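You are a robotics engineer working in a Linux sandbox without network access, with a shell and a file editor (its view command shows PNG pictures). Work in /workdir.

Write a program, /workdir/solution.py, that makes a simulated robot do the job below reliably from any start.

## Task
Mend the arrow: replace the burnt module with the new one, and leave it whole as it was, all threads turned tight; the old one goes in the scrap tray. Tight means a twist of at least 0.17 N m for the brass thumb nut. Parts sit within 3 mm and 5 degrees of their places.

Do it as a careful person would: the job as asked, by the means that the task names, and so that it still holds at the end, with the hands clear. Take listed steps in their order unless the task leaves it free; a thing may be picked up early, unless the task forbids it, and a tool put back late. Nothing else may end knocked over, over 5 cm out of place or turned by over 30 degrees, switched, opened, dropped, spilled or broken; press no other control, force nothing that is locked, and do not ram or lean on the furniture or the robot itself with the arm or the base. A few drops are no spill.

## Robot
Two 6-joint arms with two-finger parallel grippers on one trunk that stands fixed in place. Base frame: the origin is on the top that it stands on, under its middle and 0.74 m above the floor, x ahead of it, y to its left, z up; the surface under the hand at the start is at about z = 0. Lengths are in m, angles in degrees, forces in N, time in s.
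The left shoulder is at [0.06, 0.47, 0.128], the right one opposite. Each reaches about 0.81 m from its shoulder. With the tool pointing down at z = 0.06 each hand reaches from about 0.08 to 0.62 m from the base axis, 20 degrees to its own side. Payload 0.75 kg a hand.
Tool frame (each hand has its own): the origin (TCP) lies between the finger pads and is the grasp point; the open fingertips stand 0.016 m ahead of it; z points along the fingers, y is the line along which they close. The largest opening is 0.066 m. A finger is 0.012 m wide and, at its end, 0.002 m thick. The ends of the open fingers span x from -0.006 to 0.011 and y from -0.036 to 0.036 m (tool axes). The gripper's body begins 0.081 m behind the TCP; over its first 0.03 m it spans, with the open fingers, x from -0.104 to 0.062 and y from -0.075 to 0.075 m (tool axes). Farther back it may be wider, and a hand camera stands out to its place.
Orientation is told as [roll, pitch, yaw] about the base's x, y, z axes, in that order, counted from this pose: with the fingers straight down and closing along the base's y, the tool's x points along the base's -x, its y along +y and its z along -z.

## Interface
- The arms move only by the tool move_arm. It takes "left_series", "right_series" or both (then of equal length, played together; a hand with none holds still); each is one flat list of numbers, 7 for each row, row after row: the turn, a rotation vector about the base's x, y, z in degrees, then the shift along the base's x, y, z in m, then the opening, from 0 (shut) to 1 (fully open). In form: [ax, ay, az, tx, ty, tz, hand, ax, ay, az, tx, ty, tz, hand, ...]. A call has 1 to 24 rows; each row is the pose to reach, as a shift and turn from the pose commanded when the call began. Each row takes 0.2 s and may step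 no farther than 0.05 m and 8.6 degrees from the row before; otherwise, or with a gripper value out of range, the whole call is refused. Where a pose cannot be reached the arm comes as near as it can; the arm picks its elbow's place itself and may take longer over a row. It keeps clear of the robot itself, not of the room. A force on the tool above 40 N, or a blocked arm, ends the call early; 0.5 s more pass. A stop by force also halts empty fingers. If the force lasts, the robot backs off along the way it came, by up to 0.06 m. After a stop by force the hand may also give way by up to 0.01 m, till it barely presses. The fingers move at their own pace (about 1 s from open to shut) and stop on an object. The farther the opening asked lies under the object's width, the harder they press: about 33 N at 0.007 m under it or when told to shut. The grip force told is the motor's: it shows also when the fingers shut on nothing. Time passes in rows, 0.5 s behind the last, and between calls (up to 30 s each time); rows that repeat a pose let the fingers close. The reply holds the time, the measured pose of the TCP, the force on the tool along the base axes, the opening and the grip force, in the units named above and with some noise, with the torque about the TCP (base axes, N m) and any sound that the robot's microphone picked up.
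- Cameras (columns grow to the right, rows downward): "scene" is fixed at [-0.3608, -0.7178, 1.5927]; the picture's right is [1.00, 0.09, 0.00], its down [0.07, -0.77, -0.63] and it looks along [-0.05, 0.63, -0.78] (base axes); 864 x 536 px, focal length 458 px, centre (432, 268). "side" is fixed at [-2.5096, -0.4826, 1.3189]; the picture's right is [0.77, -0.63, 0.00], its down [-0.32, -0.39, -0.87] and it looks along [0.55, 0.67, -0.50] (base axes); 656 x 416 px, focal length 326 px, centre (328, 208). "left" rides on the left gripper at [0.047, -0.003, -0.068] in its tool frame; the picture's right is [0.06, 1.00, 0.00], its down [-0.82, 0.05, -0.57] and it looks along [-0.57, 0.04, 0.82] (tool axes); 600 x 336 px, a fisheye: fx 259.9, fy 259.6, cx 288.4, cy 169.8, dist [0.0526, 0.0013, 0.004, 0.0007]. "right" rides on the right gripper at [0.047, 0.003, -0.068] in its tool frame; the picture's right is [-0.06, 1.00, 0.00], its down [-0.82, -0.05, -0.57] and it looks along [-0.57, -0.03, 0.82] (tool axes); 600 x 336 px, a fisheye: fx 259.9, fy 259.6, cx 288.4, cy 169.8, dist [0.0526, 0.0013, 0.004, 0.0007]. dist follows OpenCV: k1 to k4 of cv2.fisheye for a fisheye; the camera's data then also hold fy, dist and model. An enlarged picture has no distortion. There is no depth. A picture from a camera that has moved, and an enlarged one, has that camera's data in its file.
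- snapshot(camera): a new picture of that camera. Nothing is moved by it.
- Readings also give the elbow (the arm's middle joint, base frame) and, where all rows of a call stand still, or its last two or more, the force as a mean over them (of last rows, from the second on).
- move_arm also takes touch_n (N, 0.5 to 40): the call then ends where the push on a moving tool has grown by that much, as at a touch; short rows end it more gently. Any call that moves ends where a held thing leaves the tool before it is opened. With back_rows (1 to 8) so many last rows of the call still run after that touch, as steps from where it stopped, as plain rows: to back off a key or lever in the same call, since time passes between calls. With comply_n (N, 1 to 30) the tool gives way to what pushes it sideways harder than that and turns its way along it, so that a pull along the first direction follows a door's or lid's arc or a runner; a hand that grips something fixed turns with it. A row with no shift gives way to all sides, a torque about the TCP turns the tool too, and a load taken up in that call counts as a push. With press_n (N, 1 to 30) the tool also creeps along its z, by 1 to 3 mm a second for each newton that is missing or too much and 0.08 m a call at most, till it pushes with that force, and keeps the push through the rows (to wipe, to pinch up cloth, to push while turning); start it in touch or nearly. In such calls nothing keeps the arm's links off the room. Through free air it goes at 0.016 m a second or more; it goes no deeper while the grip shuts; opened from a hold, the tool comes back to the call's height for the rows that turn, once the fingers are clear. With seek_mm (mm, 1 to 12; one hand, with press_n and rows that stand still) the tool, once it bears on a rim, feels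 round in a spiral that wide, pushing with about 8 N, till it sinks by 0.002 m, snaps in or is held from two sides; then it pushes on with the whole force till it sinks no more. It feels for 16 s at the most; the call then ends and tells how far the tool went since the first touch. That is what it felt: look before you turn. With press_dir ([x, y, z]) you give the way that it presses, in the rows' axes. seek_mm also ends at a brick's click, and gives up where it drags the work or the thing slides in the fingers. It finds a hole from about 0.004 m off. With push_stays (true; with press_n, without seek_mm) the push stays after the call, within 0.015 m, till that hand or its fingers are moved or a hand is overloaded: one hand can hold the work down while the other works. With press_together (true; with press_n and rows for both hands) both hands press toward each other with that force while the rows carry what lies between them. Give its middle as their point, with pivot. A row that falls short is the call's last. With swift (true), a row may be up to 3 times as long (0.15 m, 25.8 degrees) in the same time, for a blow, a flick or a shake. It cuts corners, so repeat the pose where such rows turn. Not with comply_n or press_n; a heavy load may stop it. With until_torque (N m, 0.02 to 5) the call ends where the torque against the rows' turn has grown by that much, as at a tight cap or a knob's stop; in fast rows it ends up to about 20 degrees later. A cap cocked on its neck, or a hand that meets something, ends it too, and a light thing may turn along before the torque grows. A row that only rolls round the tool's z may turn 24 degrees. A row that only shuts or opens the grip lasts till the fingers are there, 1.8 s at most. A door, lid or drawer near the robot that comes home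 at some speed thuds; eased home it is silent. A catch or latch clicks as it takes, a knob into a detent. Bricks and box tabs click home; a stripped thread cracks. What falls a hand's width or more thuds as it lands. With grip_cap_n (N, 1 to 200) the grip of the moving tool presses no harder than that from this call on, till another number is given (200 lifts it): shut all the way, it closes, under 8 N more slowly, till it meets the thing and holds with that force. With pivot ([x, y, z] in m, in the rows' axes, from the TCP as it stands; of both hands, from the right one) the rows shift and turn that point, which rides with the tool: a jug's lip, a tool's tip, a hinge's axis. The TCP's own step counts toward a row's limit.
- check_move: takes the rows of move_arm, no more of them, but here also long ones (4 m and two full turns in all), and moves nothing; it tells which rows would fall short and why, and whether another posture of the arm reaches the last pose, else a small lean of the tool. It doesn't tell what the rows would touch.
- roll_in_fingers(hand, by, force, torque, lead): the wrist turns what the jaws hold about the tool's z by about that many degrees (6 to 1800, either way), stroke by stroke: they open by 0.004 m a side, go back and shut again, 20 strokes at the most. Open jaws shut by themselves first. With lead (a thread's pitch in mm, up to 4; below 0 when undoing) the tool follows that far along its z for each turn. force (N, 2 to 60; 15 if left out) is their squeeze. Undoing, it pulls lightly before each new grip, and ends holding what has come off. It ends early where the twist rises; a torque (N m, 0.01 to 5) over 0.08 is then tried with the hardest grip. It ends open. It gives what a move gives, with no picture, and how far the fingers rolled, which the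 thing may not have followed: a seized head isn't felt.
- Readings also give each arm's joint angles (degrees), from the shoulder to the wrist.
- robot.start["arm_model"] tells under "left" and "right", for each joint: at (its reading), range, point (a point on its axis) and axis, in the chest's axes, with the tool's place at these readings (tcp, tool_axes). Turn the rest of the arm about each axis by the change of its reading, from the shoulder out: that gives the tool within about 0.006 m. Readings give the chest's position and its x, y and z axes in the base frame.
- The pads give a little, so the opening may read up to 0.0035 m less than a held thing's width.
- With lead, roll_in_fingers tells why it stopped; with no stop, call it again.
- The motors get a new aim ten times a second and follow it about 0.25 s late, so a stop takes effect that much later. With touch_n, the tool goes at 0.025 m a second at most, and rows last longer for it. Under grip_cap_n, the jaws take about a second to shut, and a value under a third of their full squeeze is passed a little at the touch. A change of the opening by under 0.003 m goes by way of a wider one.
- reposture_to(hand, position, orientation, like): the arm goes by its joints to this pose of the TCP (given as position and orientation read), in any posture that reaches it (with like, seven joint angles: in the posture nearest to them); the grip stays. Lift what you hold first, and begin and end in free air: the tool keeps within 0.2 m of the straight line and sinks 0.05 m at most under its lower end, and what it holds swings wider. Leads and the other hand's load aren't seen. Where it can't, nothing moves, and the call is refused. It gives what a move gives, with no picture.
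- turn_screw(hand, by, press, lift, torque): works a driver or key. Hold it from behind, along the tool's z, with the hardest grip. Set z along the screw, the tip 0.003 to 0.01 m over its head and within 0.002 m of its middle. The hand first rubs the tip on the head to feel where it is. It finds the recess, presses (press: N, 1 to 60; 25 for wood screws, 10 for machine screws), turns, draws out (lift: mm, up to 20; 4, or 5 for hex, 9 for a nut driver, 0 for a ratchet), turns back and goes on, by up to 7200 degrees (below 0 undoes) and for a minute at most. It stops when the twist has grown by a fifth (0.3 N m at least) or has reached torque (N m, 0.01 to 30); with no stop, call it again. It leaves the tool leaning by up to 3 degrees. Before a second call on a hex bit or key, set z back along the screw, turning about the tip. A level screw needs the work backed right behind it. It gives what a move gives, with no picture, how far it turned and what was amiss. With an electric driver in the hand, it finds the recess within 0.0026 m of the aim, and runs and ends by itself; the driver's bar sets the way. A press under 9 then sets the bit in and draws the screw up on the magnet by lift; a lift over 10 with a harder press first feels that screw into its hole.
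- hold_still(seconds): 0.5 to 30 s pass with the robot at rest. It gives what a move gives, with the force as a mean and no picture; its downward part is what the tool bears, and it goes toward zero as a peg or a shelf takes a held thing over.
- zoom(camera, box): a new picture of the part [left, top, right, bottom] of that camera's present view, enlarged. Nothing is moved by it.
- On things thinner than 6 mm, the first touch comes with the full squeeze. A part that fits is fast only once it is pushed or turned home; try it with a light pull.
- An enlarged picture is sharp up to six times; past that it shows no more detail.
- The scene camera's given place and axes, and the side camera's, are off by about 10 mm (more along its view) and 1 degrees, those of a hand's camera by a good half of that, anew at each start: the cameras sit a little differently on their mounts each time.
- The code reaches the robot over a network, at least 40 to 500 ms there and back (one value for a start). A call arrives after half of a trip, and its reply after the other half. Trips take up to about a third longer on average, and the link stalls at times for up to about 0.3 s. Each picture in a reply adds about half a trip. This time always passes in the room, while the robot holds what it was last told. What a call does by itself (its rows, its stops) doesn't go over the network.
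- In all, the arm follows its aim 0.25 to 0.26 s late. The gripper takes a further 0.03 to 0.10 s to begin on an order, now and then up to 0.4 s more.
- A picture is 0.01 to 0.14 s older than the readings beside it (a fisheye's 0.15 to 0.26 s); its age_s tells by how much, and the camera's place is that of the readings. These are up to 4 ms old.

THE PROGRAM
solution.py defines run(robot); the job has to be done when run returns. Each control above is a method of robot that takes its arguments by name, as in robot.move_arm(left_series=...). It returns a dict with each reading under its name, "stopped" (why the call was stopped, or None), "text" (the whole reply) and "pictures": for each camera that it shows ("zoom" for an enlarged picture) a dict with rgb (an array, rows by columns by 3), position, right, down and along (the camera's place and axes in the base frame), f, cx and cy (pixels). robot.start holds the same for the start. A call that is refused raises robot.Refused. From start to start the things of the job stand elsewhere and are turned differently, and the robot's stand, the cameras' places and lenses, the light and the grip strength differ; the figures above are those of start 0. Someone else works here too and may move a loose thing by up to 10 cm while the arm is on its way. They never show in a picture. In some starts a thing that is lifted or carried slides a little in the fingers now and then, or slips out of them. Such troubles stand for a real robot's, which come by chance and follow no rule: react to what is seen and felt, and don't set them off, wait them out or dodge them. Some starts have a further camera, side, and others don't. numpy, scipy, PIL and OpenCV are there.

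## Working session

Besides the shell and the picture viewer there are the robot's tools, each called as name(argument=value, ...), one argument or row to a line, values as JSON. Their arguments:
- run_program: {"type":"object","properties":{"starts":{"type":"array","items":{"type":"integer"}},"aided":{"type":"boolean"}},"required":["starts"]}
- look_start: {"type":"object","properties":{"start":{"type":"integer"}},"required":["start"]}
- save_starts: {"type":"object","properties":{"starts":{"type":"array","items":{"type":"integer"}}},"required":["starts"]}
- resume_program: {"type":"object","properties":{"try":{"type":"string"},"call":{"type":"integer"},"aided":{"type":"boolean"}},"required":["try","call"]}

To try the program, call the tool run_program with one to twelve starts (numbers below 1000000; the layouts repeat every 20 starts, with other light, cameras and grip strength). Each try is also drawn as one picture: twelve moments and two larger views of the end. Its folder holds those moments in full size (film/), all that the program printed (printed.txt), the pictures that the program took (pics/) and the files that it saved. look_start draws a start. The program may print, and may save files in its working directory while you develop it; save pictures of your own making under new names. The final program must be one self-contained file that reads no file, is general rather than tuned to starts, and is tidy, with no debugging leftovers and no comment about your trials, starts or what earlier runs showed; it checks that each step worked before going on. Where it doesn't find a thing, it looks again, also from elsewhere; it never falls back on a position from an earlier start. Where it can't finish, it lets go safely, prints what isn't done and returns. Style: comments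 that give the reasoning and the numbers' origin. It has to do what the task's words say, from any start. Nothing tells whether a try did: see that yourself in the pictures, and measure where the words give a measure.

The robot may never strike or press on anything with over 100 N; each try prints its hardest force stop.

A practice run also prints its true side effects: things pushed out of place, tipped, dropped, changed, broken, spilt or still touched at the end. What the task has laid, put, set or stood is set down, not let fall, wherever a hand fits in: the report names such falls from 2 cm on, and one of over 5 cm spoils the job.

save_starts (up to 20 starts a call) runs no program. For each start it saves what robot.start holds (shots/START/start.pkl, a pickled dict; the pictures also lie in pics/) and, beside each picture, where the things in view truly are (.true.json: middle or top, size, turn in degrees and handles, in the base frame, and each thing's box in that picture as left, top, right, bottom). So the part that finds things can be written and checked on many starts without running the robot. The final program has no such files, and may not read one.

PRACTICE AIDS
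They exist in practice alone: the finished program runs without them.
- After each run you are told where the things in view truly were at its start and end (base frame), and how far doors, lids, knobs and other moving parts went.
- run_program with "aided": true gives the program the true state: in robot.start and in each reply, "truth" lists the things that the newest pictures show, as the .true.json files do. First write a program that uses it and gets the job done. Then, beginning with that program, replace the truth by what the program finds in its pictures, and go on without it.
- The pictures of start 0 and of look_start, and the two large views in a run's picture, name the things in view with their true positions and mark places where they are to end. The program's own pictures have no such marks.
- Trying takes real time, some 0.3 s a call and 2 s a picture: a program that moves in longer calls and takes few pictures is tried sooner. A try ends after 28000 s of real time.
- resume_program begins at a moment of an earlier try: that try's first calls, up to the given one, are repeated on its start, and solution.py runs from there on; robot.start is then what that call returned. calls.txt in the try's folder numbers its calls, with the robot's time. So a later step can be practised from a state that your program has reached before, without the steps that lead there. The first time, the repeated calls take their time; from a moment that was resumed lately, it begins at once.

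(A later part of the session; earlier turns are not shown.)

```bash
cd /workdir/dev && cat c_things.py; sed -n 262,305p f_steps.py
```

```text
# ---------------------------------------------------------------- the things

CELL = 2 * MM                               # of the maps of the bench
MAP_X = np.arange(-0.06, 0.62, CELL)        # all of the bench that the hands can work on
MAP_Y = np.arange(-0.50, 0.50, CELL)
MAP = grid(MAP_X, MAP_Y).reshape(len(MAP_X), len(MAP_Y), 2)


def from_above(view, height):
    """The picture's channels on a level plane, as maps over MAP_X and MAP_Y, and where it shows it."""
    pixels = view.pixels(grid(MAP_X, MAP_Y, [height])).reshape(len(MAP_X), len(MAP_Y), 2)
    return [cv2.remap(c, pixels.astype(np.float32), None, cv2.INTER_LINEAR) for c in view.channels], view.shows(pixels)


def oblong(width, length, x=0.0, y=0.0):
    return np.array([(-1, -1), (1, -1), (1, 1), (-1, 1)]) * [width / 2, length / 2] + [x, y]


def patch(size):
    """The pattern of a plain patch with other colours round it, as weighted polygons."""
    return [(oblong(*size[:2] + 30 * MM), -0.25), (oblong(*size[:2] + 6 * MM), 0), (oblong(*size[:2]), 1)]


def matches(layers, yaws, count):
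    """The best places and turns for a pattern. layers: pairs of a map and the polygons sought in it."""
    half = int(max(np.linalg.norm(corners, axis=1).max() for _, shapes in layers for corners, _ in shapes) / CELL) + 1
    best = np.full(layers[0][0].shape, -np.inf, np.float32)
    turn = np.zeros_like(best)
    for yaw in yaws:
        score = 0
        for values, shapes in layers:
            tile = np.zeros((2 * half + 1,) * 2, np.float32)
            for corners, weight in shapes:
                cells = apply(spin(z=yaw), np.pad(corners, ((0, 0), (0, 1))))[:, 1::-1] / CELL + half
                cv2.fillPoly(tile, [np.round(cells * 16).astype(np.int32)], float(weight), shift=4)
            score = score + cv2.filter2D(values, -1, tile / np.maximum(tile, 0).sum(), borderType=cv2.BORDER_CONSTANT)
        turn[score > best] = yaw
        best = np.maximum(best, score)
    found = []
    while len(found) < count and best.max() / len(layers) > 0.15:
        i, j = np.unravel_index(best.argmax(), best.shape)
        found.append(flat(MAP_X[i], MAP_Y[j], turn[i, j]))
        cv2.circle(best, (int(j), int(i)), half * 2 // 3, -np.inf, -1)
    return found


def turned_over(size):
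    return shift(z=size[2]) @ spin(y=np.pi)


class Thing:
    """A part of the job. Its frame has its origin in the middle of its underside. `pose` is where it
    was last seen, and `seat` its place on the board while it sits there. All sizes were measured
    by fitting these models to pictures from several sides."""

    rests = [np.eye(4)]                 # the ways in which it can lie
    yaws = np.arange(0, 180, 10) * DEG  # the turns in which its pattern is sought
    least = 28                          # so many points of its outline have to be seen
    round, squeeze = False, 200         # if it may be gripped from any side; the grip's limit in N

    def __init__(self, seat=None):
        self.seat, self.pose = seat, None

    @property
    def middle(self):
        return apply(self.pose, [0, 0, self.size[2] / 2])

    @property
    def upright(self):
        return self.pose[2, 2] > 0.75

    @property
    def top(self):
        """The way out of the face that is uppermost, in its own frame."""
        up = abs(self.pose[2, :3]).argmax()
        return np.eye(3)[up] * np.sign(self.pose[2, up])

    def under(self, point):
        return self.pose is not None and (abs(apply(inverse(self.pose), point)[:2]) < self.size[:2] / 2).all()

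    def boxes(self):
        return [(self.pose, self.size)]

    def grasps(self, leans):
        """Tool poses in its frame, each with the width that it grips and a cost (a length)."""
        up, across = abs(self.top).argmax(), [i for i in range(3) if not self.top[i]]
        # The fingertips end 9 mm under its top, and well under the middle of what is round. They sink by
        # up to 3 mm as they grip, and even then have to stay over the socket's frame, which is 5 mm high.
        depth = 5 * MM if self.round else min(self.size[up] - 9 * MM, 12 * MM)
        x = np.eye(3)[across[0]]
        base = frame(np.c_[x, np.cross(self.top, x), self.top], [0, 0, self.size[2] / 2] - self.top * self.size / 2)
        for lean, turn in product(leans, range(0, 360, 45 if self.round and up == 2 else 90)):
            width = self.size[across[turn % 180 == 0]]
            hand = spin(z=turn * DEG) @ spin(y=lean * DEG) @ DOWN
            pad, *corners = apply(hand, np.array([(0, 0, 9), (-3, 0, 16), (9, 0, 16)]) * MM)
            if width < 56 * MM:
                hand = base @ shift(-pad[0], -pad[1], depth - min(corner[2] for corner in corners)) @ hand
                yield hand, width, abs(lean) * 0.25 * MM + 0.2 * (width - min(self.size[across]))

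    def guesses(self, view, where, rest):
        """Its poses, lying that way, where its colours and shape show in the picture, within the map `where`."""
        size = abs(rest[:3, :3] @ self.size)
        maps, seen = from_above(view, 0.7 * max(size[2], 0.024))
        layers = [(tint * (seen & where), shapes) for tint, shapes in self.pattern(maps, size)]
        lying = shift(z=size[2] / 2) @ rest @ shift(z=-self.size[2] / 2)
        return [place @ lying for place in matches(layers, self.yaws, 2)]

    def shows_top(self, view, pose, cosine):
        """If, at that pose, its top would face the camera at least so squarely."""
        eye = apply(inverse(pose), view.pose[:3, 3]) - [0, 0, self.size[2]]
        return eye[2] > cosine * norm(eye)

    def faced(self, view):
        """Set the pose the right way round where the outline leaves that open. Tells if it could."""
        return True


class Board(Thing):
    """Its x runs from the arrow to the hood; the parts sit on it with the same axes."""

    name, size, yaws = 'sign', np.array([240, 132, 12]) * MM, np.arange(0, 360, 8) * DEG
    least = 55
    SOCKET, HOOD, NUT = shift(75 * MM, 15 * MM, 12 * MM), shift(75 * MM, 0, 12 * MM), shift(75 * MM, -25 * MM, 40 * MM)
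    # The arrow's strokes: 8.4 mm wide and 16 mm high, with a half-round top.
    STROKES = np.array([[(-68, 18.1), (12, 18.1)], [(-68, -18.1), (12, -18.1)],
                        [(-112.6, 0), (-64.1, 47)], [(-112.6, 0), (-64.1, -47)]]) * MM

    def __init__(self, hood):
        super().__init__()
        self.hood = hood

    def boxes(self):
        """The plate, the socket's frame, the stud and the strokes."""
        boxes = [(np.eye(4), self.size), (self.SOCKET, np.array([31, 53, 5]) * MM),
                 (shift(*self.NUT[:2, 3]), np.array([6, 6, 47]) * MM)]
        boxes += [(flat(*(a + b) / 2, np.arctan2(*(b - a)[::-1])), np.array([norm(b - a) + 6 * MM, 9 * MM, 28 * MM]))
                  for a, b in self.STROKES]
        return [(self.pose @ pose, size) for pose, size in boxes]

    def model(self, eye, by_colour=False):
        """The outlines of the arrow's strokes, of the socket's frame, and of the dark plate or of its bluish top."""
        up, socket, bars = np.array([0, 0, 1.0]), self.SOCKET[:3, 3], []
        for a, b in np.pad(self.STROKES, ((0, 0), (0, 0), (0, 1))):
            along = (b - a) / norm(b - a)
            section = [(np.cross(up, along) * 4.2 * np.cos(t) + up * z) * MM
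                       for t in np.linspace(0, np.pi, 9) for z in (12, 24.1 + 4.2 * np.sin(t))]
            bars.append(bar_outline(eye, a + along * 12 * MM, b - along * 5 * MM, section, (YELLOW, -1, 0.15), 3 * MM))
        for out in np.array([(1, 0, 0), (-1, 0, 0), (0, 1, 0), (0, -1, 0)]):
            inner, half = abs(out) @ [12.4, 23.4, 0], np.cross(up, out) * (abs(out) @ [21, 10, 0]) * MM
            section = [(out * (inner + x) + up * z) * MM for x, z in ((0, 0), (3.1, 0), (3.1, 5), (2, 5), (0, 3.5))]
            bars.append(bar_outline(eye, socket - half, socket + half, section, (LIGHT, -1, 0.15), 3 * MM))
        bars = np.vstack(bars)
        foot, top = (rounded(*self.size[:2], 12 * MM, z) for z in (0, self.size[2]))
        plate = (top, (BLUE, -1, 0.035)) if by_colour else (np.vstack([foot, top]), (LIGHT, 1, 0.13))
        rows = [outline(eye, *plate, 200), bars[bars[:, 2] > 14 * MM]]      # the bars' feet lie in shadow
        if self.hood.seat is not None and norm(eye - self.NUT[:3, 3]) < 0.15:
            # From near by, the plate may show two parallel sides and no more; the hood fixes the rest.
            rows.append(self.hood.model(eye - self.HOOD[:3, 3]) + np.pad(self.HOOD[:3, 3], (0, 9)))
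        return np.vstack(rows)

    def pattern(self, maps, size):
        strokes = [(np.array([a + side, b + side, b - side, a - side]), 1) for a, b in self.STROKES
                   for side in [(b - a)[::-1] * [-1, 1] / norm(b - a) * 6 * MM]]
        plate = oblong(*size[:2])
        return [(cv2.GaussianBlur(ramp(maps[YELLOW], 0.12, 0.3), (0, 0), 1.5), [(plate, -0.15)] + strokes),
                (ramp(maps[LIGHT], 0.9, 0.6) - 0.5, [(plate * 1.25, -1), (plate, 1)])]

    def socket_covered(self, view):
        """If something hides one of the two brass contacts on the socket's floor."""
        spots = apply(self.pose @ self.SOCKET, grid([0], [-14 * MM, 14 * MM], [0])[:, None] + circle(2 * MM, 8))
        return view.sample(YELLOW, view.pixels(spots)).max(1).min() < 0.12


class Tray(Thing):
    name, size, least, FLOOR = 'scrap tray', np.array([110, 90, 24]) * MM, 55, 4 * MM

    def boxes(self):
        """Its floor and its four walls."""
        boxes = [(self.pose, np.r_[self.size[:2], self.FLOOR])]
        for i, way in product((0, 1), (1, -1)):
            wall = np.where(np.arange(3) == i, 8 * MM, self.size)
            boxes.append((self.pose @ shift(*(self.size - wall) / 2 * way), wall))
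        return boxes

    def model(self, eye):
        corners = [rounded(*self.size[:2] - narrower * MM, 10 * MM, z * MM)
                   for narrower, z in ((5, 0), (0, 21.5), (0, 24))]
        return outline(eye, np.vstack(corners), (RED, -1, 0.1), 120)

    def pattern(self, maps, size):
        return [(ramp(maps[RED], 0.1, 0.2), patch(size))]


class Hood(Thing):
    name, size, yaws = 'hood', np.array([48, 92, 28]) * MM, np.arange(0, 360, 10) * DEG
    least, squeeze = 60, 20         # it is hollow, so it is gripped lightly

    def model(self, eye):
        """Its top: the rim, the hole for the stud and the six slits. The top is bluer than the bench
        and lighter than the board, so the rim is sought in both channels."""
        top = self.size[2]
        rim = rounded(*self.size[:2], 0.1 * MM, top, 2)
        rows = [outline(eye, rim, look, 50) for look in ((LIGHT, 0, 0.08), (BLUE, -1, 0.04))]
        rows.append(ring([0, -25 * MM, top], 4.2 * MM, (LIGHT, 1, 0.15), 16))
        for slit, way in product(range(6), (1, -1)):
            y = (3.35 + 6 * slit + way) * MM
            rows.append(edge([-12 * MM, y, top], [12 * MM, y, top], (0, way, 0), (LIGHT, 1, 0.15), 8 * MM))
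        return np.vstack(rows)

    def pattern(self, maps, size):
        slits = cv2.morphologyEx(maps[LIGHT], cv2.MORPH_BLACKHAT, np.ones((3, 3)))
        slitted = [(oblong(*size[:2] - 8 * MM), -0.5), (oblong(28 * MM, 32 * MM, 0, 18 * MM), 1)]
        return [(ramp(maps[BLUE], 0.02, 0.08) * ramp(maps[LIGHT], 0.45, 0.65), patch(size)),
                (ramp(slits, 0.05, 0.15), slitted)]


class Nut(Thing):
    name, size, rests = 'thumb nut', np.array([24.6, 24.6, 14]) * MM, [np.eye(4), spin(y=np.pi / 2)]
    round, PITCH, THREAD = True, 1 * MM, 6.2 * MM       # it comes off the stud after rising that far

    def model(self, eye, glaring=False):
        """Its outline and the rim of its near face. The far end mirrors what it lies on, so it counts less."""
        near = self.size[2] * (eye[2] > self.size[2] / 2)
        if glaring:
            return ring([0, 0, near], 11.8 * MM, (LIGHT, -1, 0.08), 48)
        corners = [circle(r * MM, 32) + [0, 0, z * MM] for r, z in ((11.4, 0), (12.2, 0.8), (12.2, 13.2), (11.4, 14))]
        rows = outline(eye, np.vstack(corners), (YELLOW, -1, 0.1), 60)
        rows = rows[(abs(rows[:, 2] - near) < 10 * MM) | (np.arange(len(rows)) % 3 == 0)]
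        return np.vstack([rows, ring([0, 0, near], 11.55 * MM, (LIGHT, 0, 0.04), 36)])

    def pattern(self, maps, size):
        return [(ramp(maps[YELLOW], 0.1, 0.2) * ramp(maps[RED], 0.0, 0.05), patch(size))]

    def faced(self, view):
        """It is a cap nut: only its underside has a hole, which is a third as light as the brass
        round it. Where no face shows, or glare hides the hole, the pose stays as it is."""
        over, spots = turned_over(self.size), grid(*[np.linspace(-2, 2, 9) * MM] * 2, [self.size[2]])
        for pose in (self.pose, self.pose @ over):
            inner, outer = (view.pixels(apply(pose, spots[:, None] + circle(radius * MM, 12))) for radius in (1.8, 5))
            if self.shows_top(view, pose, 0.6) and view.shows(outer).all():
                hole, brass = view.sample(LIGHT, inner), view.sample(LIGHT, outer)
                if np.percentile(hole / np.maximum(brass, 0.05), 80, axis=1).min() < 0.5:
                    self.pose = pose @ over
                elif np.percentile(brass, 10) < 0.8:
                    self.pose = pose
        return True


class Module(Thing):
    size, rests = np.array([24, 46, 19]) * MM, [np.eye(4), spin(y=np.pi / 2), spin(x=np.pi / 2)]

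    @property
    def corners(self):
        width, length, height = self.size
        return np.vstack([rounded(width - 2 * inset, length - 2 * inset, 1.4 * MM - inset, z, 3)
                          for inset, rise in np.array([(1.4, 0), (0.4, 0.4), (0, 1.4)]) * MM
                          for z in (rise, height - rise)])


class BurntModule(Module):
    name = 'burnt module'
    least = 42          # a shadow beside the hood has half of its outline
    # It has no colour of its own, so the look of its outline depends on what is behind it.
    ON_BENCH, ON_DARK, IN_TRAY = (LIGHT, 1, 0.06), (SOOT, -1, 0.15), (RED, 1, 0.06)
    look = ON_DARK

    def model(self, eye):
        return outline(eye, self.corners, self.look)

    def pattern(self, maps, size):
        return [(maps[SOOT], patch(size))]


class NewModule(Module):
    name = 'new module'
    # "12 V" over "2 A", as strokes on its top (mm). The print reads upright from the module's -y end.
    PRINT = [[(-9.2, 7.7), (-7.3, 8.7), (-7.3, 2.9), (-9.3, 2.9), (-5.3, 2.9)], [(3.3, 8.8), (6.2, 2.7), (9, 8.8)],
             [(-4, 7.5), (-2.2, 8.6), (-0.5, 7.2), (-4, 2.9), (0, 2.9)], [(1, -7.5), (3.6, -1.3), (6.2, -7.5)],
             [(-6.6, -2.6), (-4.8, -1.5), (-3.1, -2.9), (-6.6, -7.2), (-2.6, -7.2)], [(2, -5.4), (5.2, -5.4)]]

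    def model(self, eye):
        """Its outline. A side seen at a grazing angle is dull, so there the rim of the near face stands in."""
        corners, middle = self.corners, [0, 0, self.size[2] / 2]
        axis = (abs(eye - middle) - self.size / 2).argmax()
        near = corners[(eye - middle)[axis] * (corners - middle)[:, axis] > 0]
        rim, whole = (outline(eye, points, (BLUE, -1, 0.06)) for points in (near, corners))
        a, b = ((rows[:, :3] - eye) / np.linalg.norm(rows[:, :3] - eye, axis=1, keepdims=True) for rows in (rim, whole))
        close = a @ b.T > np.cos(0.03)
        return np.vstack([rim[close.any(1)], whole[~close.any(0)]])

    def pattern(self, maps, size):
        return [(ramp(maps[BLUE], 0.15, 0.3), patch(size))]

    def faced(self, view):
        """The print on its top tells which way round it is."""
        scale, reach = 3 / MM, np.array([11.5, 11.5]) * MM
        ink = np.zeros((np.round(2 * reach * scale) + 1).astype(int), np.float32)
        for stroke in self.PRINT:
            cells = np.round((np.array(stroke)[:, ::-1] * MM + reach) * scale).astype(np.int32)
            cv2.polylines(ink, [cells], False, 1.0, 3)
        ink = cv2.GaussianBlur(ink, (0, 0), 1.2)[3:-3, 3:-3]
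        points = grid(*[np.linspace(-r, r, n + 6) for r, n in zip(reach, ink.shape)], [self.size[2]])
        over = turned_over(self.size)
        for pose in (self.pose, self.pose @ over):
            pixels = view.pixels(apply(pose, points))
            if not self.shows_top(view, pose, 0.4) or view.shows(pixels).mean() < 0.8:
                continue
            blue = view.sample(BLUE, pixels).reshape(np.add(ink.shape, 6))
            pale = cv2.morphologyEx(blue, cv2.MORPH_BLACKHAT, np.ones((13, 13)))
            scores = [cv2.matchTemplate(pale, ink[::way, ::way].copy(), cv2.TM_CCOEFF_NORMED).max() for way in (1, -1)]
            if max(scores) > 0.45 and abs(scores[0] - scores[1]) > 0.12:
                self.pose = pose @ spin(z=np.pi * np.argmax(scores))
                return True
            if np.percentile(blue, 5) > 0.15 and np.percentile(pale, 95) < 0.04:        # plain blue, and no glare
                self.pose = pose @ over
                return True
        return abs(self.pose[2, 2]) < 0.5       # on its side, it is tipped over and looked at again anyway
    def nut_grasp(self, angle):
        """The left hand's grasp of the nut on the stud, in the board's frame, with the last joint at that angle."""
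        arm, grasp = self.left, Board.NUT @ shift(z=5 * MM) @ DOWN @ inverse(TIPS)     # the tips clear the hood by 5 mm
        for yaw in (0, np.pi):
            if (q := arm.posture(self.board.pose @ grasp @ spin(z=yaw))) is not None:
                turned = arm.pose_at(q + ROLL * (angle - q[5]))
                return inverse(self.board.pose) @ turned
        raise Trouble('the left hand does not reach the stud')

    def stroke(self):
        """The longest turn of the last joint that has room over the stud: (start, end) for undoing."""
        angles, boxes = np.arange(-145, 146, 10) * DEG, self.boxes(self.nut)
        poses = [self.board.pose @ self.nut_grasp(angle) for angle in angles]
        free = [self.room(pose, 45 * MM, boxes, gain=6) > 12 * MM for pose in poses]
        ends = np.flatnonzero(np.diff(np.r_[0, free, 0])).reshape(-1, 2)
        if not len(ends) or np.diff(ends).max() < 6:
            raise Trouble('the hand has no room to turn the nut')
        first, last = ends[np.diff(ends).argmax()]
        while last - first > 19 and self.staleness(poses[first]):       # other ends give the camera other views
            first, last = first + 1, last - 1
        self.tried.append(poses[first])
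        ccw = self.left.axes[5] @ self.left.home[:3, 2] < 0
        return (angles[first], angles[last - 1])[::1 if ccw else -1]

    def regrip_nut(self, angle, undoing=False):
        """Open, turn back to that angle, centre on the nut and grip. Returns how far it has risen along the thread."""
        arm, nut = self.left, self.nut
        if arm.load:
            arm.let_go()
        arm.anchor()
        if (clear := (arm.pose @ TIPS)[2, 3] - (self.board.pose @ Board.NUT)[2, 3]) < 3.5 * MM:
            arm.rise(6 * MM - clear, 2 * MM)        # fingertips that brush the hood would drag the sign along
        arm.roll(angle - arm.q[5])
        arm.ease()
        view = arm.look()
        off = self.off_seat(view, nut, nut.seat, amounts(0.5, 0.5, 1.5, 0.5, 0.5, 0.1))
        if perched := undoing and off is None:      # once off its thread, it can tilt aside on the stud's end
            off = self.off_seat(view, nut, nut.seat, amounts(3, 3, 2, 10, 10, 0.1))
        if off is None:
            nut.seat = None
            raise Moved('the thumb nut does not show on the stud')
        nut.seat = (shift(*off[:3]) if perched else shift(z=off[2])) @ nut.seat
        self.record(self.board, self.board.pose)
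        risen = nut.seat[:3, 3] - Board.NUT[:3, 3]
```

```bash
cd /workdir/dev && wc e_job.py && sed -n 1,330p e_job.py
```

```text
  424  3283 25152 e_job.py


# ---------------------------------------------------------------- room to move

# The gripper as boxes, measured in the side camera's pictures: from and to along the tool's x,
# a finger's thickness or half the body's width, from and to behind the fingertips.
FINGER_BOXES = [(-3, 9, 6, 0, 12), (-10, 12, 12, 12, 25), (-17, 17, 18, 25, 45), (-26, 26, 25, 45, 85)]
BODY_BOXES = [(-20, 20, 75, 85, 112), (-32, 28, 35, 85, 140), (-40, 40, 40, 140, 230),      # rail, motor, wrist
              (25, 64, 12, 78, 102), (-116, -30, 24, 103, 145)]                             # two cameras
MAST = np.array([(0.05, 0.052), (0.06, 0.042), (0.10, 0.042), (0.11, 0.024)])       # its radius by height
SWEEP = grid([0.27], np.arange(0.36, -0.3, -0.13), [0.0])      # a picture from 0.2 m covers a strip 0.14 m wide
# Ways to sight the board that differ in all joints: the place along it, the hand's height, and its lean
# and its turn against the board in degrees. Where it lies close to a shoulder, the hand has to lean away from that.
SIGHTS = [(0.02, 0.16, 10, 90), (0.075, 0.11, 0, -90), (-0.02, 0.11, 25, 45), (0.06, 0.1, 30, 135),
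          (0.01, 0.13, 15, 0), (0.0, 0.15, 20, -45), (0.06, 0.12, 10, 90), (0.03, 0.14, 25, -135)]
SIGHTS += [(x, height + 0.02, -lean / 2, turn + 90) for x, height, lean, turn in SIGHTS]
AMPLE = 22 * MM     # room enough for a hand: twice what a move can stray
CRUISE = 0.06       # the tool's height on its way: fingers and load pass over all loose things, yet stay low


def gripper_boxes(pose, opening):
    boxes = [(x0, x1, way * (opening / MM + thick) / 2, thick, near, far)
             for x0, x1, thick, near, far in FINGER_BOXES for way in (1, -1)]
    boxes += [(x0, x1, 0, 2 * half, near, far) for x0, x1, half, near, far in BODY_BOXES]
    return [(pose @ TIPS @ shift((x0 + x1) / 2, y, -far), np.array([x1 - x0, width, far - near]))
            for x0, x1, y, width, near, far in np.array(boxes) * MM]


def box_points(pose, size):
    """Points all over a box's surface, at most 12 mm apart."""
    points = grid(*[np.linspace(-1, 1, int(length / (12 * MM)) + 2) for length in size])
    return apply(pose, (points[abs(points).max(1) > 0.999] + [0, 0, 1]) * size / 2)


@lru_cache
def gripper_points(opening_mm):
    return np.vstack([box_points(*box) for box in gripper_boxes(np.eye(4), opening_mm * MM)])


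def distance(points, boxes):
    """How far each point is from the nearest of the boxes; below zero inside one."""
    least = np.full(len(points), np.inf)
    for pose, size in boxes:
        beyond = abs(apply(inverse(pose @ shift(z=size[2] / 2)), points)) - size / 2
        least = np.minimum(least, np.linalg.norm(np.maximum(beyond, 0), axis=1) + np.minimum(beyond.max(1), 0))
    return least


class Bench:
    """What is known of the bench, and the ways of looking at it and of moving over it."""

    def __init__(self, robot):
        self.robot, self.sounds = robot, []
        self.left, self.right = self.arms = Arm(robot, 'left', self.sounds), Arm(robot, 'right', self.sounds)
        self.left.other, self.right.other = self.right, self.left
        self.nut, self.hood, self.burnt = Nut(Board.NUT), Hood(Board.HOOD), BurntModule(Board.SOCKET)
        self.board, self.tray, self.new = Board(self.hood), Tray(), NewModule()
        self.parts = [self.nut, self.hood, self.burnt, self.new]
        self.bare = np.zeros(MAP.shape[:2], bool)       # where the bare bench has been seen
        # The leaflet leans back by 1 in 2 behind all the job's things; along MAP_Y, its foot is at least this far out.
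        self.back = np.full(len(MAP_Y), 0.36)

    def boxes(self, but=None, hand=None):
        """All that is known to stand on the bench, but for one thing, and with a hand if one is named."""
        things = [self.board, self.tray] + self.parts
        boxes = [box for thing in things if thing.pose is not None and thing is not but for box in thing.boxes()]
        return boxes + (gripper_boxes(hand.pose, hand.opening) if hand else [])

    def from_shoulders(self, points):
        return np.minimum(*(np.linalg.norm(points[..., :2] - arm.shoulder[:2], axis=-1) for arm in self.arms))

    def room(self, pose, opening, boxes, load=None, gain=1):
        """The least distance of a hand at that pose, and of its load (a box in the tool's frame), from bench,
        robot, leaflet and boxes. At the fingertips, which have to come near, a distance counts `gain` times."""
        points = gripper_points(round(opening / MM))
        if load:
            points = np.vstack([points, box_points(*load)])
        world = apply(pose, points)
        x, y, z = world.T
        mast, leaflet = np.hypot(x, y) - np.interp(z, *MAST.T), 0.9 * (np.interp(y, MAP_Y, self.back) + z / 2 - x)
        free = np.min([z, mast, leaflet, self.from_shoulders(world) - 0.06, distance(world, boxes)], axis=0)
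        return (free * (1 + (gain - 1) * ramp(points[:, 2], -0.03, 0.008))).min()

    def comfort(self, arm, pose, opening, boxes):
        """How well an arm can take a pose, as a length: its room, up to AMPLE, cut down near the end of
        its reach, near the stretched wrist and near the ends of the wrist's turns. Below zero it cannot."""
        q = arm.posture(pose)
        if q is None:
            return -1.0
        elbow, twist, pitch, roll = abs(q[2:]) / DEG
        spare = min(elbow - 22, 153 - elbow, 110 - twist, 2 * (pitch - 8), 2 * (170 - roll))
        return min(AMPLE, spare * MM, self.room(pose, opening, boxes, gain=6))

    # ------------------------------------------------------------ moving

    def routes(self, arm, goal):
        """Ways to a goal as lists of stops, the low and direct ones first."""
        def raised(pose, height):
            return shift(z=max(0.0, height - pose[2, 3])) @ pose

        start = arm.pose
        for height in (CRUISE, 0.075, 0.09, 0.12, 0.16):
            yield [raised(start, height), raised(goal, height), goal]
        spots = grid([0.2, 0.26, 0.32], np.arange(-0.32, 0.33, 0.08), [0.09, 0.16])
        detour = np.linalg.norm(spots - start[:3, 3], axis=1) + np.linalg.norm(spots - goal[:3, 3], axis=1)
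        for spot in spots[np.argsort(detour)]:      # the hand turns at a spot on the way
            yield [raised(start, spot[2] - 0.02), frame(start[:3, :3], spot), frame(goal[:3, :3], spot),
                   raised(goal, spot[2] - 0.02), goal]
            yield [raised(start, spot[2] - 0.02), frame(goal[:3, :3], spot), raised(goal, spot[2] - 0.02), goal]

    def travel(self, arm, goal, opening=None):
        """Take a hand to a pose by a way that keeps it clear of everything."""
        boxes, load = self.boxes(arm.load, arm.other), arm.load and (arm.held, arm.load.size)
        widest = max(arm.opening, opening or 0)
        ends = [(pose, self.room(pose, widest, boxes, load) - 3 * MM) for pose in (arm.pose, goal)]
        wanted = (12 if arm.calibrated else 30) * MM      # free moves stray by up to 8 mm
        best, best_path = -8 * MM, None
        for stops in self.routes(arm, goal):
            path, spare = [arm.q], 0.0
            try:
                for last, stop in zip([arm.pose] + stops, stops):
                    if apart(last, stop) > 1e-6:        # a pause at each stop, or the lag would cut the corner
                        leg = arm.line(path[-1], stop, 0.012 if load or apart(last, stop) < 0.06 else 0.03)
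                        path += leg + leg[-1:] * 2
            except Unreached:
                continue
            for pose in (arm.pose_at(q) for a, b in zip(path, path[1:]) if a is not b for q in ((a + b) / 2, b)):
                needed = min(wanted, *(room + 0.3 * apart(pose, end) for end, room in ends))
                spare = min(spare, self.room(pose, widest, boxes, load) - needed)
                if spare <= best:
                    break
            if spare > best:
                best, best_path = spare, path
            if best == 0:
                break
        if best_path is None:
            raise Unreached(f'the {arm.side} hand has no clear way to {goal[:3, 3].round(3).tolist()}')
        if opening is not None:
            arm.grip = min(1.0, opening / FULL_OPENING)
        arm.follow(best_path[1:] or best_path, wait=1)

    def withdraw(self, arm):
        """Take a hand out of the way, to a place ahead of its shoulder."""
        rest = shift(0.26, 0.95 * arm.shoulder[1], 0.22) @ DOWN
        if apart(arm.pose, rest) > 0.04:
            self.travel(arm, rest, FULL_OPENING)

    def viewpoint(self, arm, point, height, yaws=None, leans=(0, 20, 35, 45)):
        """Put a hand's camera over a point, leaning no more than its reach demands. Tells if it could."""
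        heading = np.arctan2(*(arm.shoulder - point)[1::-1])
        if yaws is None:
            yaws = yaw_of(arm.pose @ DOWN) + np.array([0, 30, -30, 60, -60, 90, -90, 135, -135, 180]) * DEG
        self.withdraw(arm.other)
        poses = (leaning(point, heading, lean * DEG, yaw) @ shift(z=-height) for lean, yaw in product(leans, yaws))
        boxes = self.boxes(arm.load, arm.other)
        for pose in islice((pose for pose in poses if self.comfort(arm, pose, FULL_OPENING, boxes) > 15 * MM), 3):
            try:
                self.travel(arm, pose, None if arm.load else FULL_OPENING)
                return True
            except Unreached:
                arm.anchor()
        return False

    def look_from_above(self, point, height, arms, yaws=None):
        """A picture of a point from whichever of the arms is nearer, or None if none gets there."""
        for arm in sorted(arms, key=lambda arm: norm(point - arm.shoulder) - 0.12 * (arm is self.left)):
            if self.viewpoint(arm, point, height, yaws):
                view = arm.look()
                if arm.calibrated and not arm.load:
                    maps, seen = from_above(view, 0.0)
                    pale = (maps[LIGHT] > 0.45) & (maps[BLUE] < 0.15) & (maps[YELLOW] < 0.12) & (maps[RED] < 0.1)
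                    seen &= np.linalg.norm(MAP - view.pose[:2, 3], axis=2) < view.pose[2, 3]
                    self.bare = np.where(seen, pale, self.bare)
                return view
        return None

    def recover(self):
        """After a mishap: stop pushing, let go of what is still fast on the sign, and rise clear."""
        for arm in self.arms:
            arm.ease()
            if arm.grip == 0 and (arm.load is None or arm.load.seat is not None):
                arm.set_grip(arm.opening + SPREAD)
            if arm.pose[2, 3] < 0.075:
                arm.rise(30 * MM, 4 * MM)
            arm.anchor()
        for part in self.parts:
            if part.seat is None and part.pose is not None and all(arm.load is not part for arm in self.arms):
                part.pose = self.laid_flat(part, part.pose)

    def persist(self, action, tries):
        """Call an action, with the number of the attempt, until it gets through without trouble."""
        for attempt in range(tries):
            try:
                if attempt:
                    self.recover()
                return action(attempt)
            except Trouble as trouble:
                if attempt == tries - 1:
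                    raise
                print(f'Trying again: {trouble}.')

    # ------------------------------------------------------------ seeing

    def record(self, thing, pose):
        """Note where a thing is, and what follows from that for the parts on it and for the leaflet."""
        thing.pose = pose
        if thing is self.board:
            for part in self.parts:
                if part.seat is not None:
                    part.pose = pose @ part.seat
        # What was laid out has room behind it. A part that has rolled may touch the leaflet,
        # which stands up to 7 degrees askew.
        far = box_points(pose, thing.size)[:, 0].max()
        laid_out = thing in (self.board, self.tray) or thing is self.new and self.nut.seat is not None
        self.back = np.maximum(self.back, far + 10 * MM if laid_out else far - 0.13 * abs(MAP_Y - pose[1, 3]))

    def laid_flat(self, thing, pose):
        """The nearest pose in which a thing lies flat on what is under it."""
        middle, floor = apply(pose, [0, 0, thing.size[2] / 2]), 0.0
        for other, height in ((self.board, Board.size[2]), (self.tray, Tray.FLOOR), (self.hood, Hood.size[2])):
            if thing in self.parts and other is not thing and other.under(middle):
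                floor = max(floor, other.pose[2, 3] + height)
        up = abs(pose[2, :3]).argmax()
        axis = np.cross(pose[:3, up] * np.sign(pose[2, up]), [0, 0, 1])
        level = spin(*axis * np.arcsin(norm(axis)) / (norm(axis) + 1e-9)) @ frame(pose[:3, :3])
        return shift(*middle[:2], floor + thing.size[up] / 2) @ level @ shift(z=-thing.size[2] / 2)

    def in_tray(self, pose):
        x, y, z = apply(inverse(self.tray.pose) @ pose, [0, 0, Module.size[2] / 2])
        return abs(x) < Tray.size[0] / 2 - 10 * MM and abs(y) < Tray.size[1] / 2 - 10 * MM and z < 30 * MM

    def fit(self, view, thing, guess, pivot, freedom):
        """Fit a thing's model to a picture, and judge the fit as `likely` and as `sure`."""
        if thing is self.burnt:
            dark = any(other.under(apply(guess, [0, 0, thing.size[2] / 2])) for other in (self.board, self.tray))
            thing.look = thing.IN_TRAY if self.in_tray(guess) else thing.ON_DARK if dark else thing.ON_BENCH
        hiders = [(part.pose, part.size) for part in self.parts if part is not thing and part.pose is not None]
        hiders = [box for box in hiders if distance(guess[None, :3, 3], [box])[0] > -3 * MM]    # not what encloses it
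        hiders += gripper_boxes(view.arm.other.pose, view.arm.other.opening)
        fit = locate([(view, thing.model)], guess, pivot, freedom, hiders)
        if thing is self.board and 0.3 < fit.share < 0.9:   # a shadow can pass for the plate's edge, but is not blue
            tinted = locate([(view, partial(thing.model, by_colour=True))], guess, pivot, freedom, hiders)
            fit = tinted if tinted.share > fit.share + 0.05 else fit
        if thing is self.nut and fit.share <= 0.6:      # seen squarely, the brass can glare as a plain white disc
            disc = locate([(view, partial(thing.model, glaring=True))], guess, pivot, freedom, hiders)
            fit = disc if disc.share > 0.9 and disc.count > thing.least else fit
        # A thing that is where it was expected needs less proof than one that is found anew.
        fit.likely, fit.sure = fit.share > 0.6 and fit.count > 20, fit.share > 0.7 and fit.count > thing.least
        if thing is self.burnt:
            if thing.look is thing.ON_BENCH:        # there it stands out clearly, and so do other dark things
                fit.sure = fit.sure and fit.share > 0.78
            elif norm(gap(fit.pose, self.board.pose @ Board.SOCKET)[:3]) < 15 * MM and fit.pose[2, 2] > 0.75:
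                # The socket's shadows look like soot and blur the outline, so there the contacts decide.
                fit.likely = fit.sure = fit.share > 0.3 and self.board.socket_covered(view)
        return fit

    def measure(self, view, thing, guess, astray):
        """Fit a thing within some mm of a guess: lying flat or, failing that, propped up on something."""
        middle, turn = shift(z=thing.size[2] / 2), astray * MM / max(thing.size) * 2 / DEG
        pivot, level = shift(*(guess @ middle)[:3, 3]), amounts(astray, astray, 0.5, 0.2, 0.2, turn)
        fit = self.fit(view, thing, self.laid_flat(thing, guess), pivot, level)
        if thing not in self.parts or not 0.3 < fit.share < 0.85:
            return fit
        if isinstance(thing, Module):       # on its side it has nearly the same outline as on its face
            on_side = self.laid_flat(thing, fit.pose @ middle @ spin(y=np.pi / 2) @ inverse(middle))
            rolled = self.fit(view, thing, on_side, pivot, level)
            if rolled.share > max(0.8, fit.share + 0.1) and rolled.count > fit.count:
                return rolled
        if fit.share < 0.8 and distance(box_points(fit.pose, thing.size), self.boxes(thing)).min() < 6 * MM:
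            propped = self.fit(view, thing, guess, pivot, amounts(astray, astray, 5, 14, 14, turn))
            if propped.share > max(0.8, fit.share + 0.15) and propped.count > fit.count:
                return propped
        return fit

    def see(self, view, thing):
        """Measure a thing anew where it was; one on its seat goes by the board. Tells if it is there."""
        thing = thing if thing.seat is None else self.board
        fit = self.measure(view, thing, thing.pose, 3)
        if fit.share < 0.75:
            wider = self.measure(view, thing, thing.pose, 10)
            fit = wider if wider.sure and wider.share > fit.share + 0.1 else fit
        if fit.likely:
            self.record(thing, fit.pose)
        return fit.likely

    def see_load(self, view):
        """Measure how a hand holds its load, which can slide and swivel between the pads."""
        arm, doubt, view.doubt = view.arm, view.doubt, np.zeros(6)
        pads = arm.pose @ shift(z=8 * MM)
        fit = self.fit(view, arm.load, arm.load.pose, pads, amounts(1.5, 0.7, 1.5, 0.7, 2, 0.7))
        if fit.share < 0.85:
            slid = self.fit(view, arm.load, arm.load.pose, pads, amounts(6, 1, 6, 2, 12, 2))
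            fit = slid if slid.share > fit.share + 0.05 and slid.count >= fit.count else fit
        view.doubt = doubt
        if fit.likely:
            arm.load.pose, arm.held = fit.pose, inverse(arm.pose) @ fit.pose
        return fit.likely

    def candidates(self, view, thing):
        """Fits of a thing wherever the picture has its colours, the best first."""
        where = np.linalg.norm(MAP - view.pose[:2, 3], axis=2) < 1.3 * view.pose[2, 3]      # not at a grazing angle
        where &= (MAP[..., 0] > 0) & (MAP[..., 0] < self.back + 0.13)                       # not far up the leaflet
        where &= (np.linalg.norm(MAP, axis=2) > 0.06) & (self.from_shoulders(MAP) > 0.13)   # not the robot itself
        fits = []
        for rest in thing.rests:
            if not any(fit.sure and fit.share > 0.85 for fit in fits):
                fits += [self.measure(view, thing, guess, 5) for guess in thing.guesses(view, where, rest)]
        return sorted((fit for fit in fits if fit.share > 0.4), key=lambda fit: -fit.share ** 2 * fit.count)

    def find(self, thing, arms=None):
        """Look for a thing where it was last seen, then round about there, then all over the bench.
        What looks like it from afar is looked at from near by. Returns the picture that shows it."""
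        # A place to look at is a point, the hand's height over it, and the hand's yaw in degrees (None for any).
        places, tried = [(point, 0.2, way * 90) for way in (1, -1) for point in SWEEP], []
        near = 0.16 if thing is self.board else 0.11        # from this height it shows whole between the fingers
        if thing.pose is not None:
            at = thing.middle * [1, 1, 0]
            around = [(at + step, 0.15, None) for step in circle(0.08, 4)]
            places = [(at, near, None), (at, 0.2, 90), (at, 0.2, -90)] + around + places
        while places:
            point, height, yaw = places.pop(0)
            yaws = None if yaw is None else (yaw + np.array([0, 30, -30, 180, 90, -90])) * DEG
            view = self.look_from_above(point, height, arms or self.arms, yaws)
            if view is None:
                continue
            if thing.pose is not None and height == near and self.see(view, thing) and thing.faced(view):
                return view
            if thing.seat is not None:      # it goes where the board goes
                self.find(self.board, arms)
                places = [(thing.middle * [1, 1, 0], near, yaw) for yaw in (None, 0, 180)] * (not tried)
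```

```bash
cd /workdir/dev && sed -n 331,700p e_job.py
```

```text
                tried.append(point)
                continue
            leads = []
            for fit in self.candidates(view, thing):
                middle = apply(fit.pose, [0, 0, thing.size[2] / 2]) * [1, 1, 0]
                if fit.sure and (thing is self.board or height == near and norm(middle - point) < 0.05):
                    self.record(thing, fit.pose)
                    if thing.faced(view):
                        return view
                # Each likely spot gets up to three close looks, from different sides because of glare.
                earlier = sum(norm(middle - spot) < 0.03 for spot in tried)
                if earlier < 3 and all(norm(middle - lead[0]) > 0.03 for lead in leads):
                    tried.append(middle)
                    aside = yaw_of(view.arm.pose @ DOWN) / DEG + 120
                    leads.append((middle, near, aside if earlier or height == near else None))
            places = leads + places
        raise Trouble(f'the {thing.name} is nowhere to be seen')

    # ------------------------------------------------------------ calibration

    def calibrate(self, sightings):
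        """Fit the joints' zero errors, and the board's place, to sightings of the board lying level."""
        board = self.laid_flat(self.board, self.board.pose)

        def misses(x):
            level, offsets, rows = board @ flat(*x[12:]), dict(zip(self.arms, (x[:6], x[6:12]))), []
            for view, seen, sigma in sightings:
                camera = view.arm.kinematics(view.q + offsets[view.arm])[0] @ view.arm.mount
                rows.append(gap(inverse(level) @ camera @ seen, np.eye(4)) / sigma)
            # The wrist's joints are read some degrees wrong, the big joints less.
            return np.concatenate(rows + [x[:12] / np.tile([3, 3.6, 3.6, 9, 9, 9], 2) / DEG, x[12:] / [0.1, 0.1, 1]])

        x = least_squares(misses, np.r_[self.left.offset, self.right.offset, 0, 0, 0], loss='soft_l1', x_scale=0.01).x
        self.left.offset, self.right.offset = x[:6], x[6:12]
        self.record(self.board, board @ flat(*x[12:]))

    def mount_camera(self, arm):
        """Measure where a camera sits on its hand, from the fingers in its pictures."""
        start, told = self.robot.start, arm.mount
        pictures = [(View(start['pictures'][arm.side]), start[arm.side + '_opening'])]
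        for point in sorted(SWEEP, key=lambda point: abs(point[1] - 0.4 * arm.shoulder[1]))[:3]:
            if self.viewpoint(arm, point, 0.2):
                pictures = [(arm.look(box), arm.opening) for box in (None, FINGER_ZOOM)] + pictures[-1:]
                arm.mount, fit = find_mount(pictures, told)
                if fit.share > 0.6:
                    return
        raise Trouble(f'the {arm.side} camera does not show its fingers clearly')

    def calibrate_arm(self, arm, sightings):
        """Sight the board from four postures, which is enough to tell an arm's six zero errors apart."""
        self.mount_camera(arm)
        whites = []
        for x, height, lean, turn in SIGHTS:
            if self.board.pose is None:
                self.find(self.board, [arm])
            yaws = yaw_of(self.board.pose) + (turn + np.array([0, 180, 30, -30])) * DEG
            if not self.viewpoint(arm, apply(self.board.pose, [x, 0, 0]), height, yaws, (lean, -lean / 2, 35, 45)):
                continue
            view = arm.look()
            view.doubt = amounts(4, 4, 4, 1, 1, 1) if whites else view.doubt
            fit = self.measure(view, self.board, self.board.pose, 2)
            if not fit.sure:
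                fit = next(iter(self.candidates(view, self.board)), fit)
                if fit.sure and norm(gap(fit.pose, self.board.pose)[:2]) > (0.015 if whites else 0.045):
                    raise Moved('the sign was moved')
            if fit.sure:
                sigma = np.hypot(np.sqrt(np.diag(fit.covariance)), amounts(0.5, 0.5, 0.5, 0.15, 0.15, 0.15))
                sightings.append((view, inverse(view.pose) @ fit.pose, sigma))
                whites.append(view.white)
                self.calibrate(sightings)
            if len(whites) == 4:
                arm.white, arm.calibrated = np.median(whites, axis=0), True
                return
        raise Trouble(f'the {arm.side} camera does not show the sign clearly')

    def survey(self):
        """Measure both arms against the board, then find the tray, the new module and the bare bench."""
        def measure_arms(_):
            sightings, self.board.pose = [], None
            self.withdraw(self.right)
            for arm in self.arms:
                self.calibrate_arm(arm, sightings)

        def find_things(_):
            yaws = np.array([90, -90, 60, -60]) * DEG       # the picture's long side lies across the sweep
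            views = [self.look_from_above(point, 0.2, self.arms, yaws) for point in SWEEP[::-1]]
            for thing in (self.tray, self.new):
                fits = [fit for view in views if view for fit in self.candidates(view, thing)[:1]]
                if fits:
                    thing.pose = max(fits, key=lambda fit: fit.share ** 4 * fit.count).pose
                self.find(thing)

        self.persist(measure_arms, 4)
        self.persist(find_things, 3)
```

```bash
cd /workdir/dev && mkdir -p bak8 && cp a_base.py b_vision.py c_things.py d_arm.py e_job.py f_steps.py devwrap.py bak8/ && ./mk.sh final && awk 'length>120' ../solution.py; python3 unused.py; grep -n "open(\|pickle\|truth\|print(" ../solution.py; cp ../solution.py final_b.py
```

```text
2019 ../solution.py
unused ['run', '_']
faced {'view'}
1208:                print(f'Trying again: {trouble}.')
2017:            print(f'Stopped: {trouble}. Not done:', '; '.join(words for _, words in STEPS[done:]) + '.')
2019:    print('The arrow is mended.')
```

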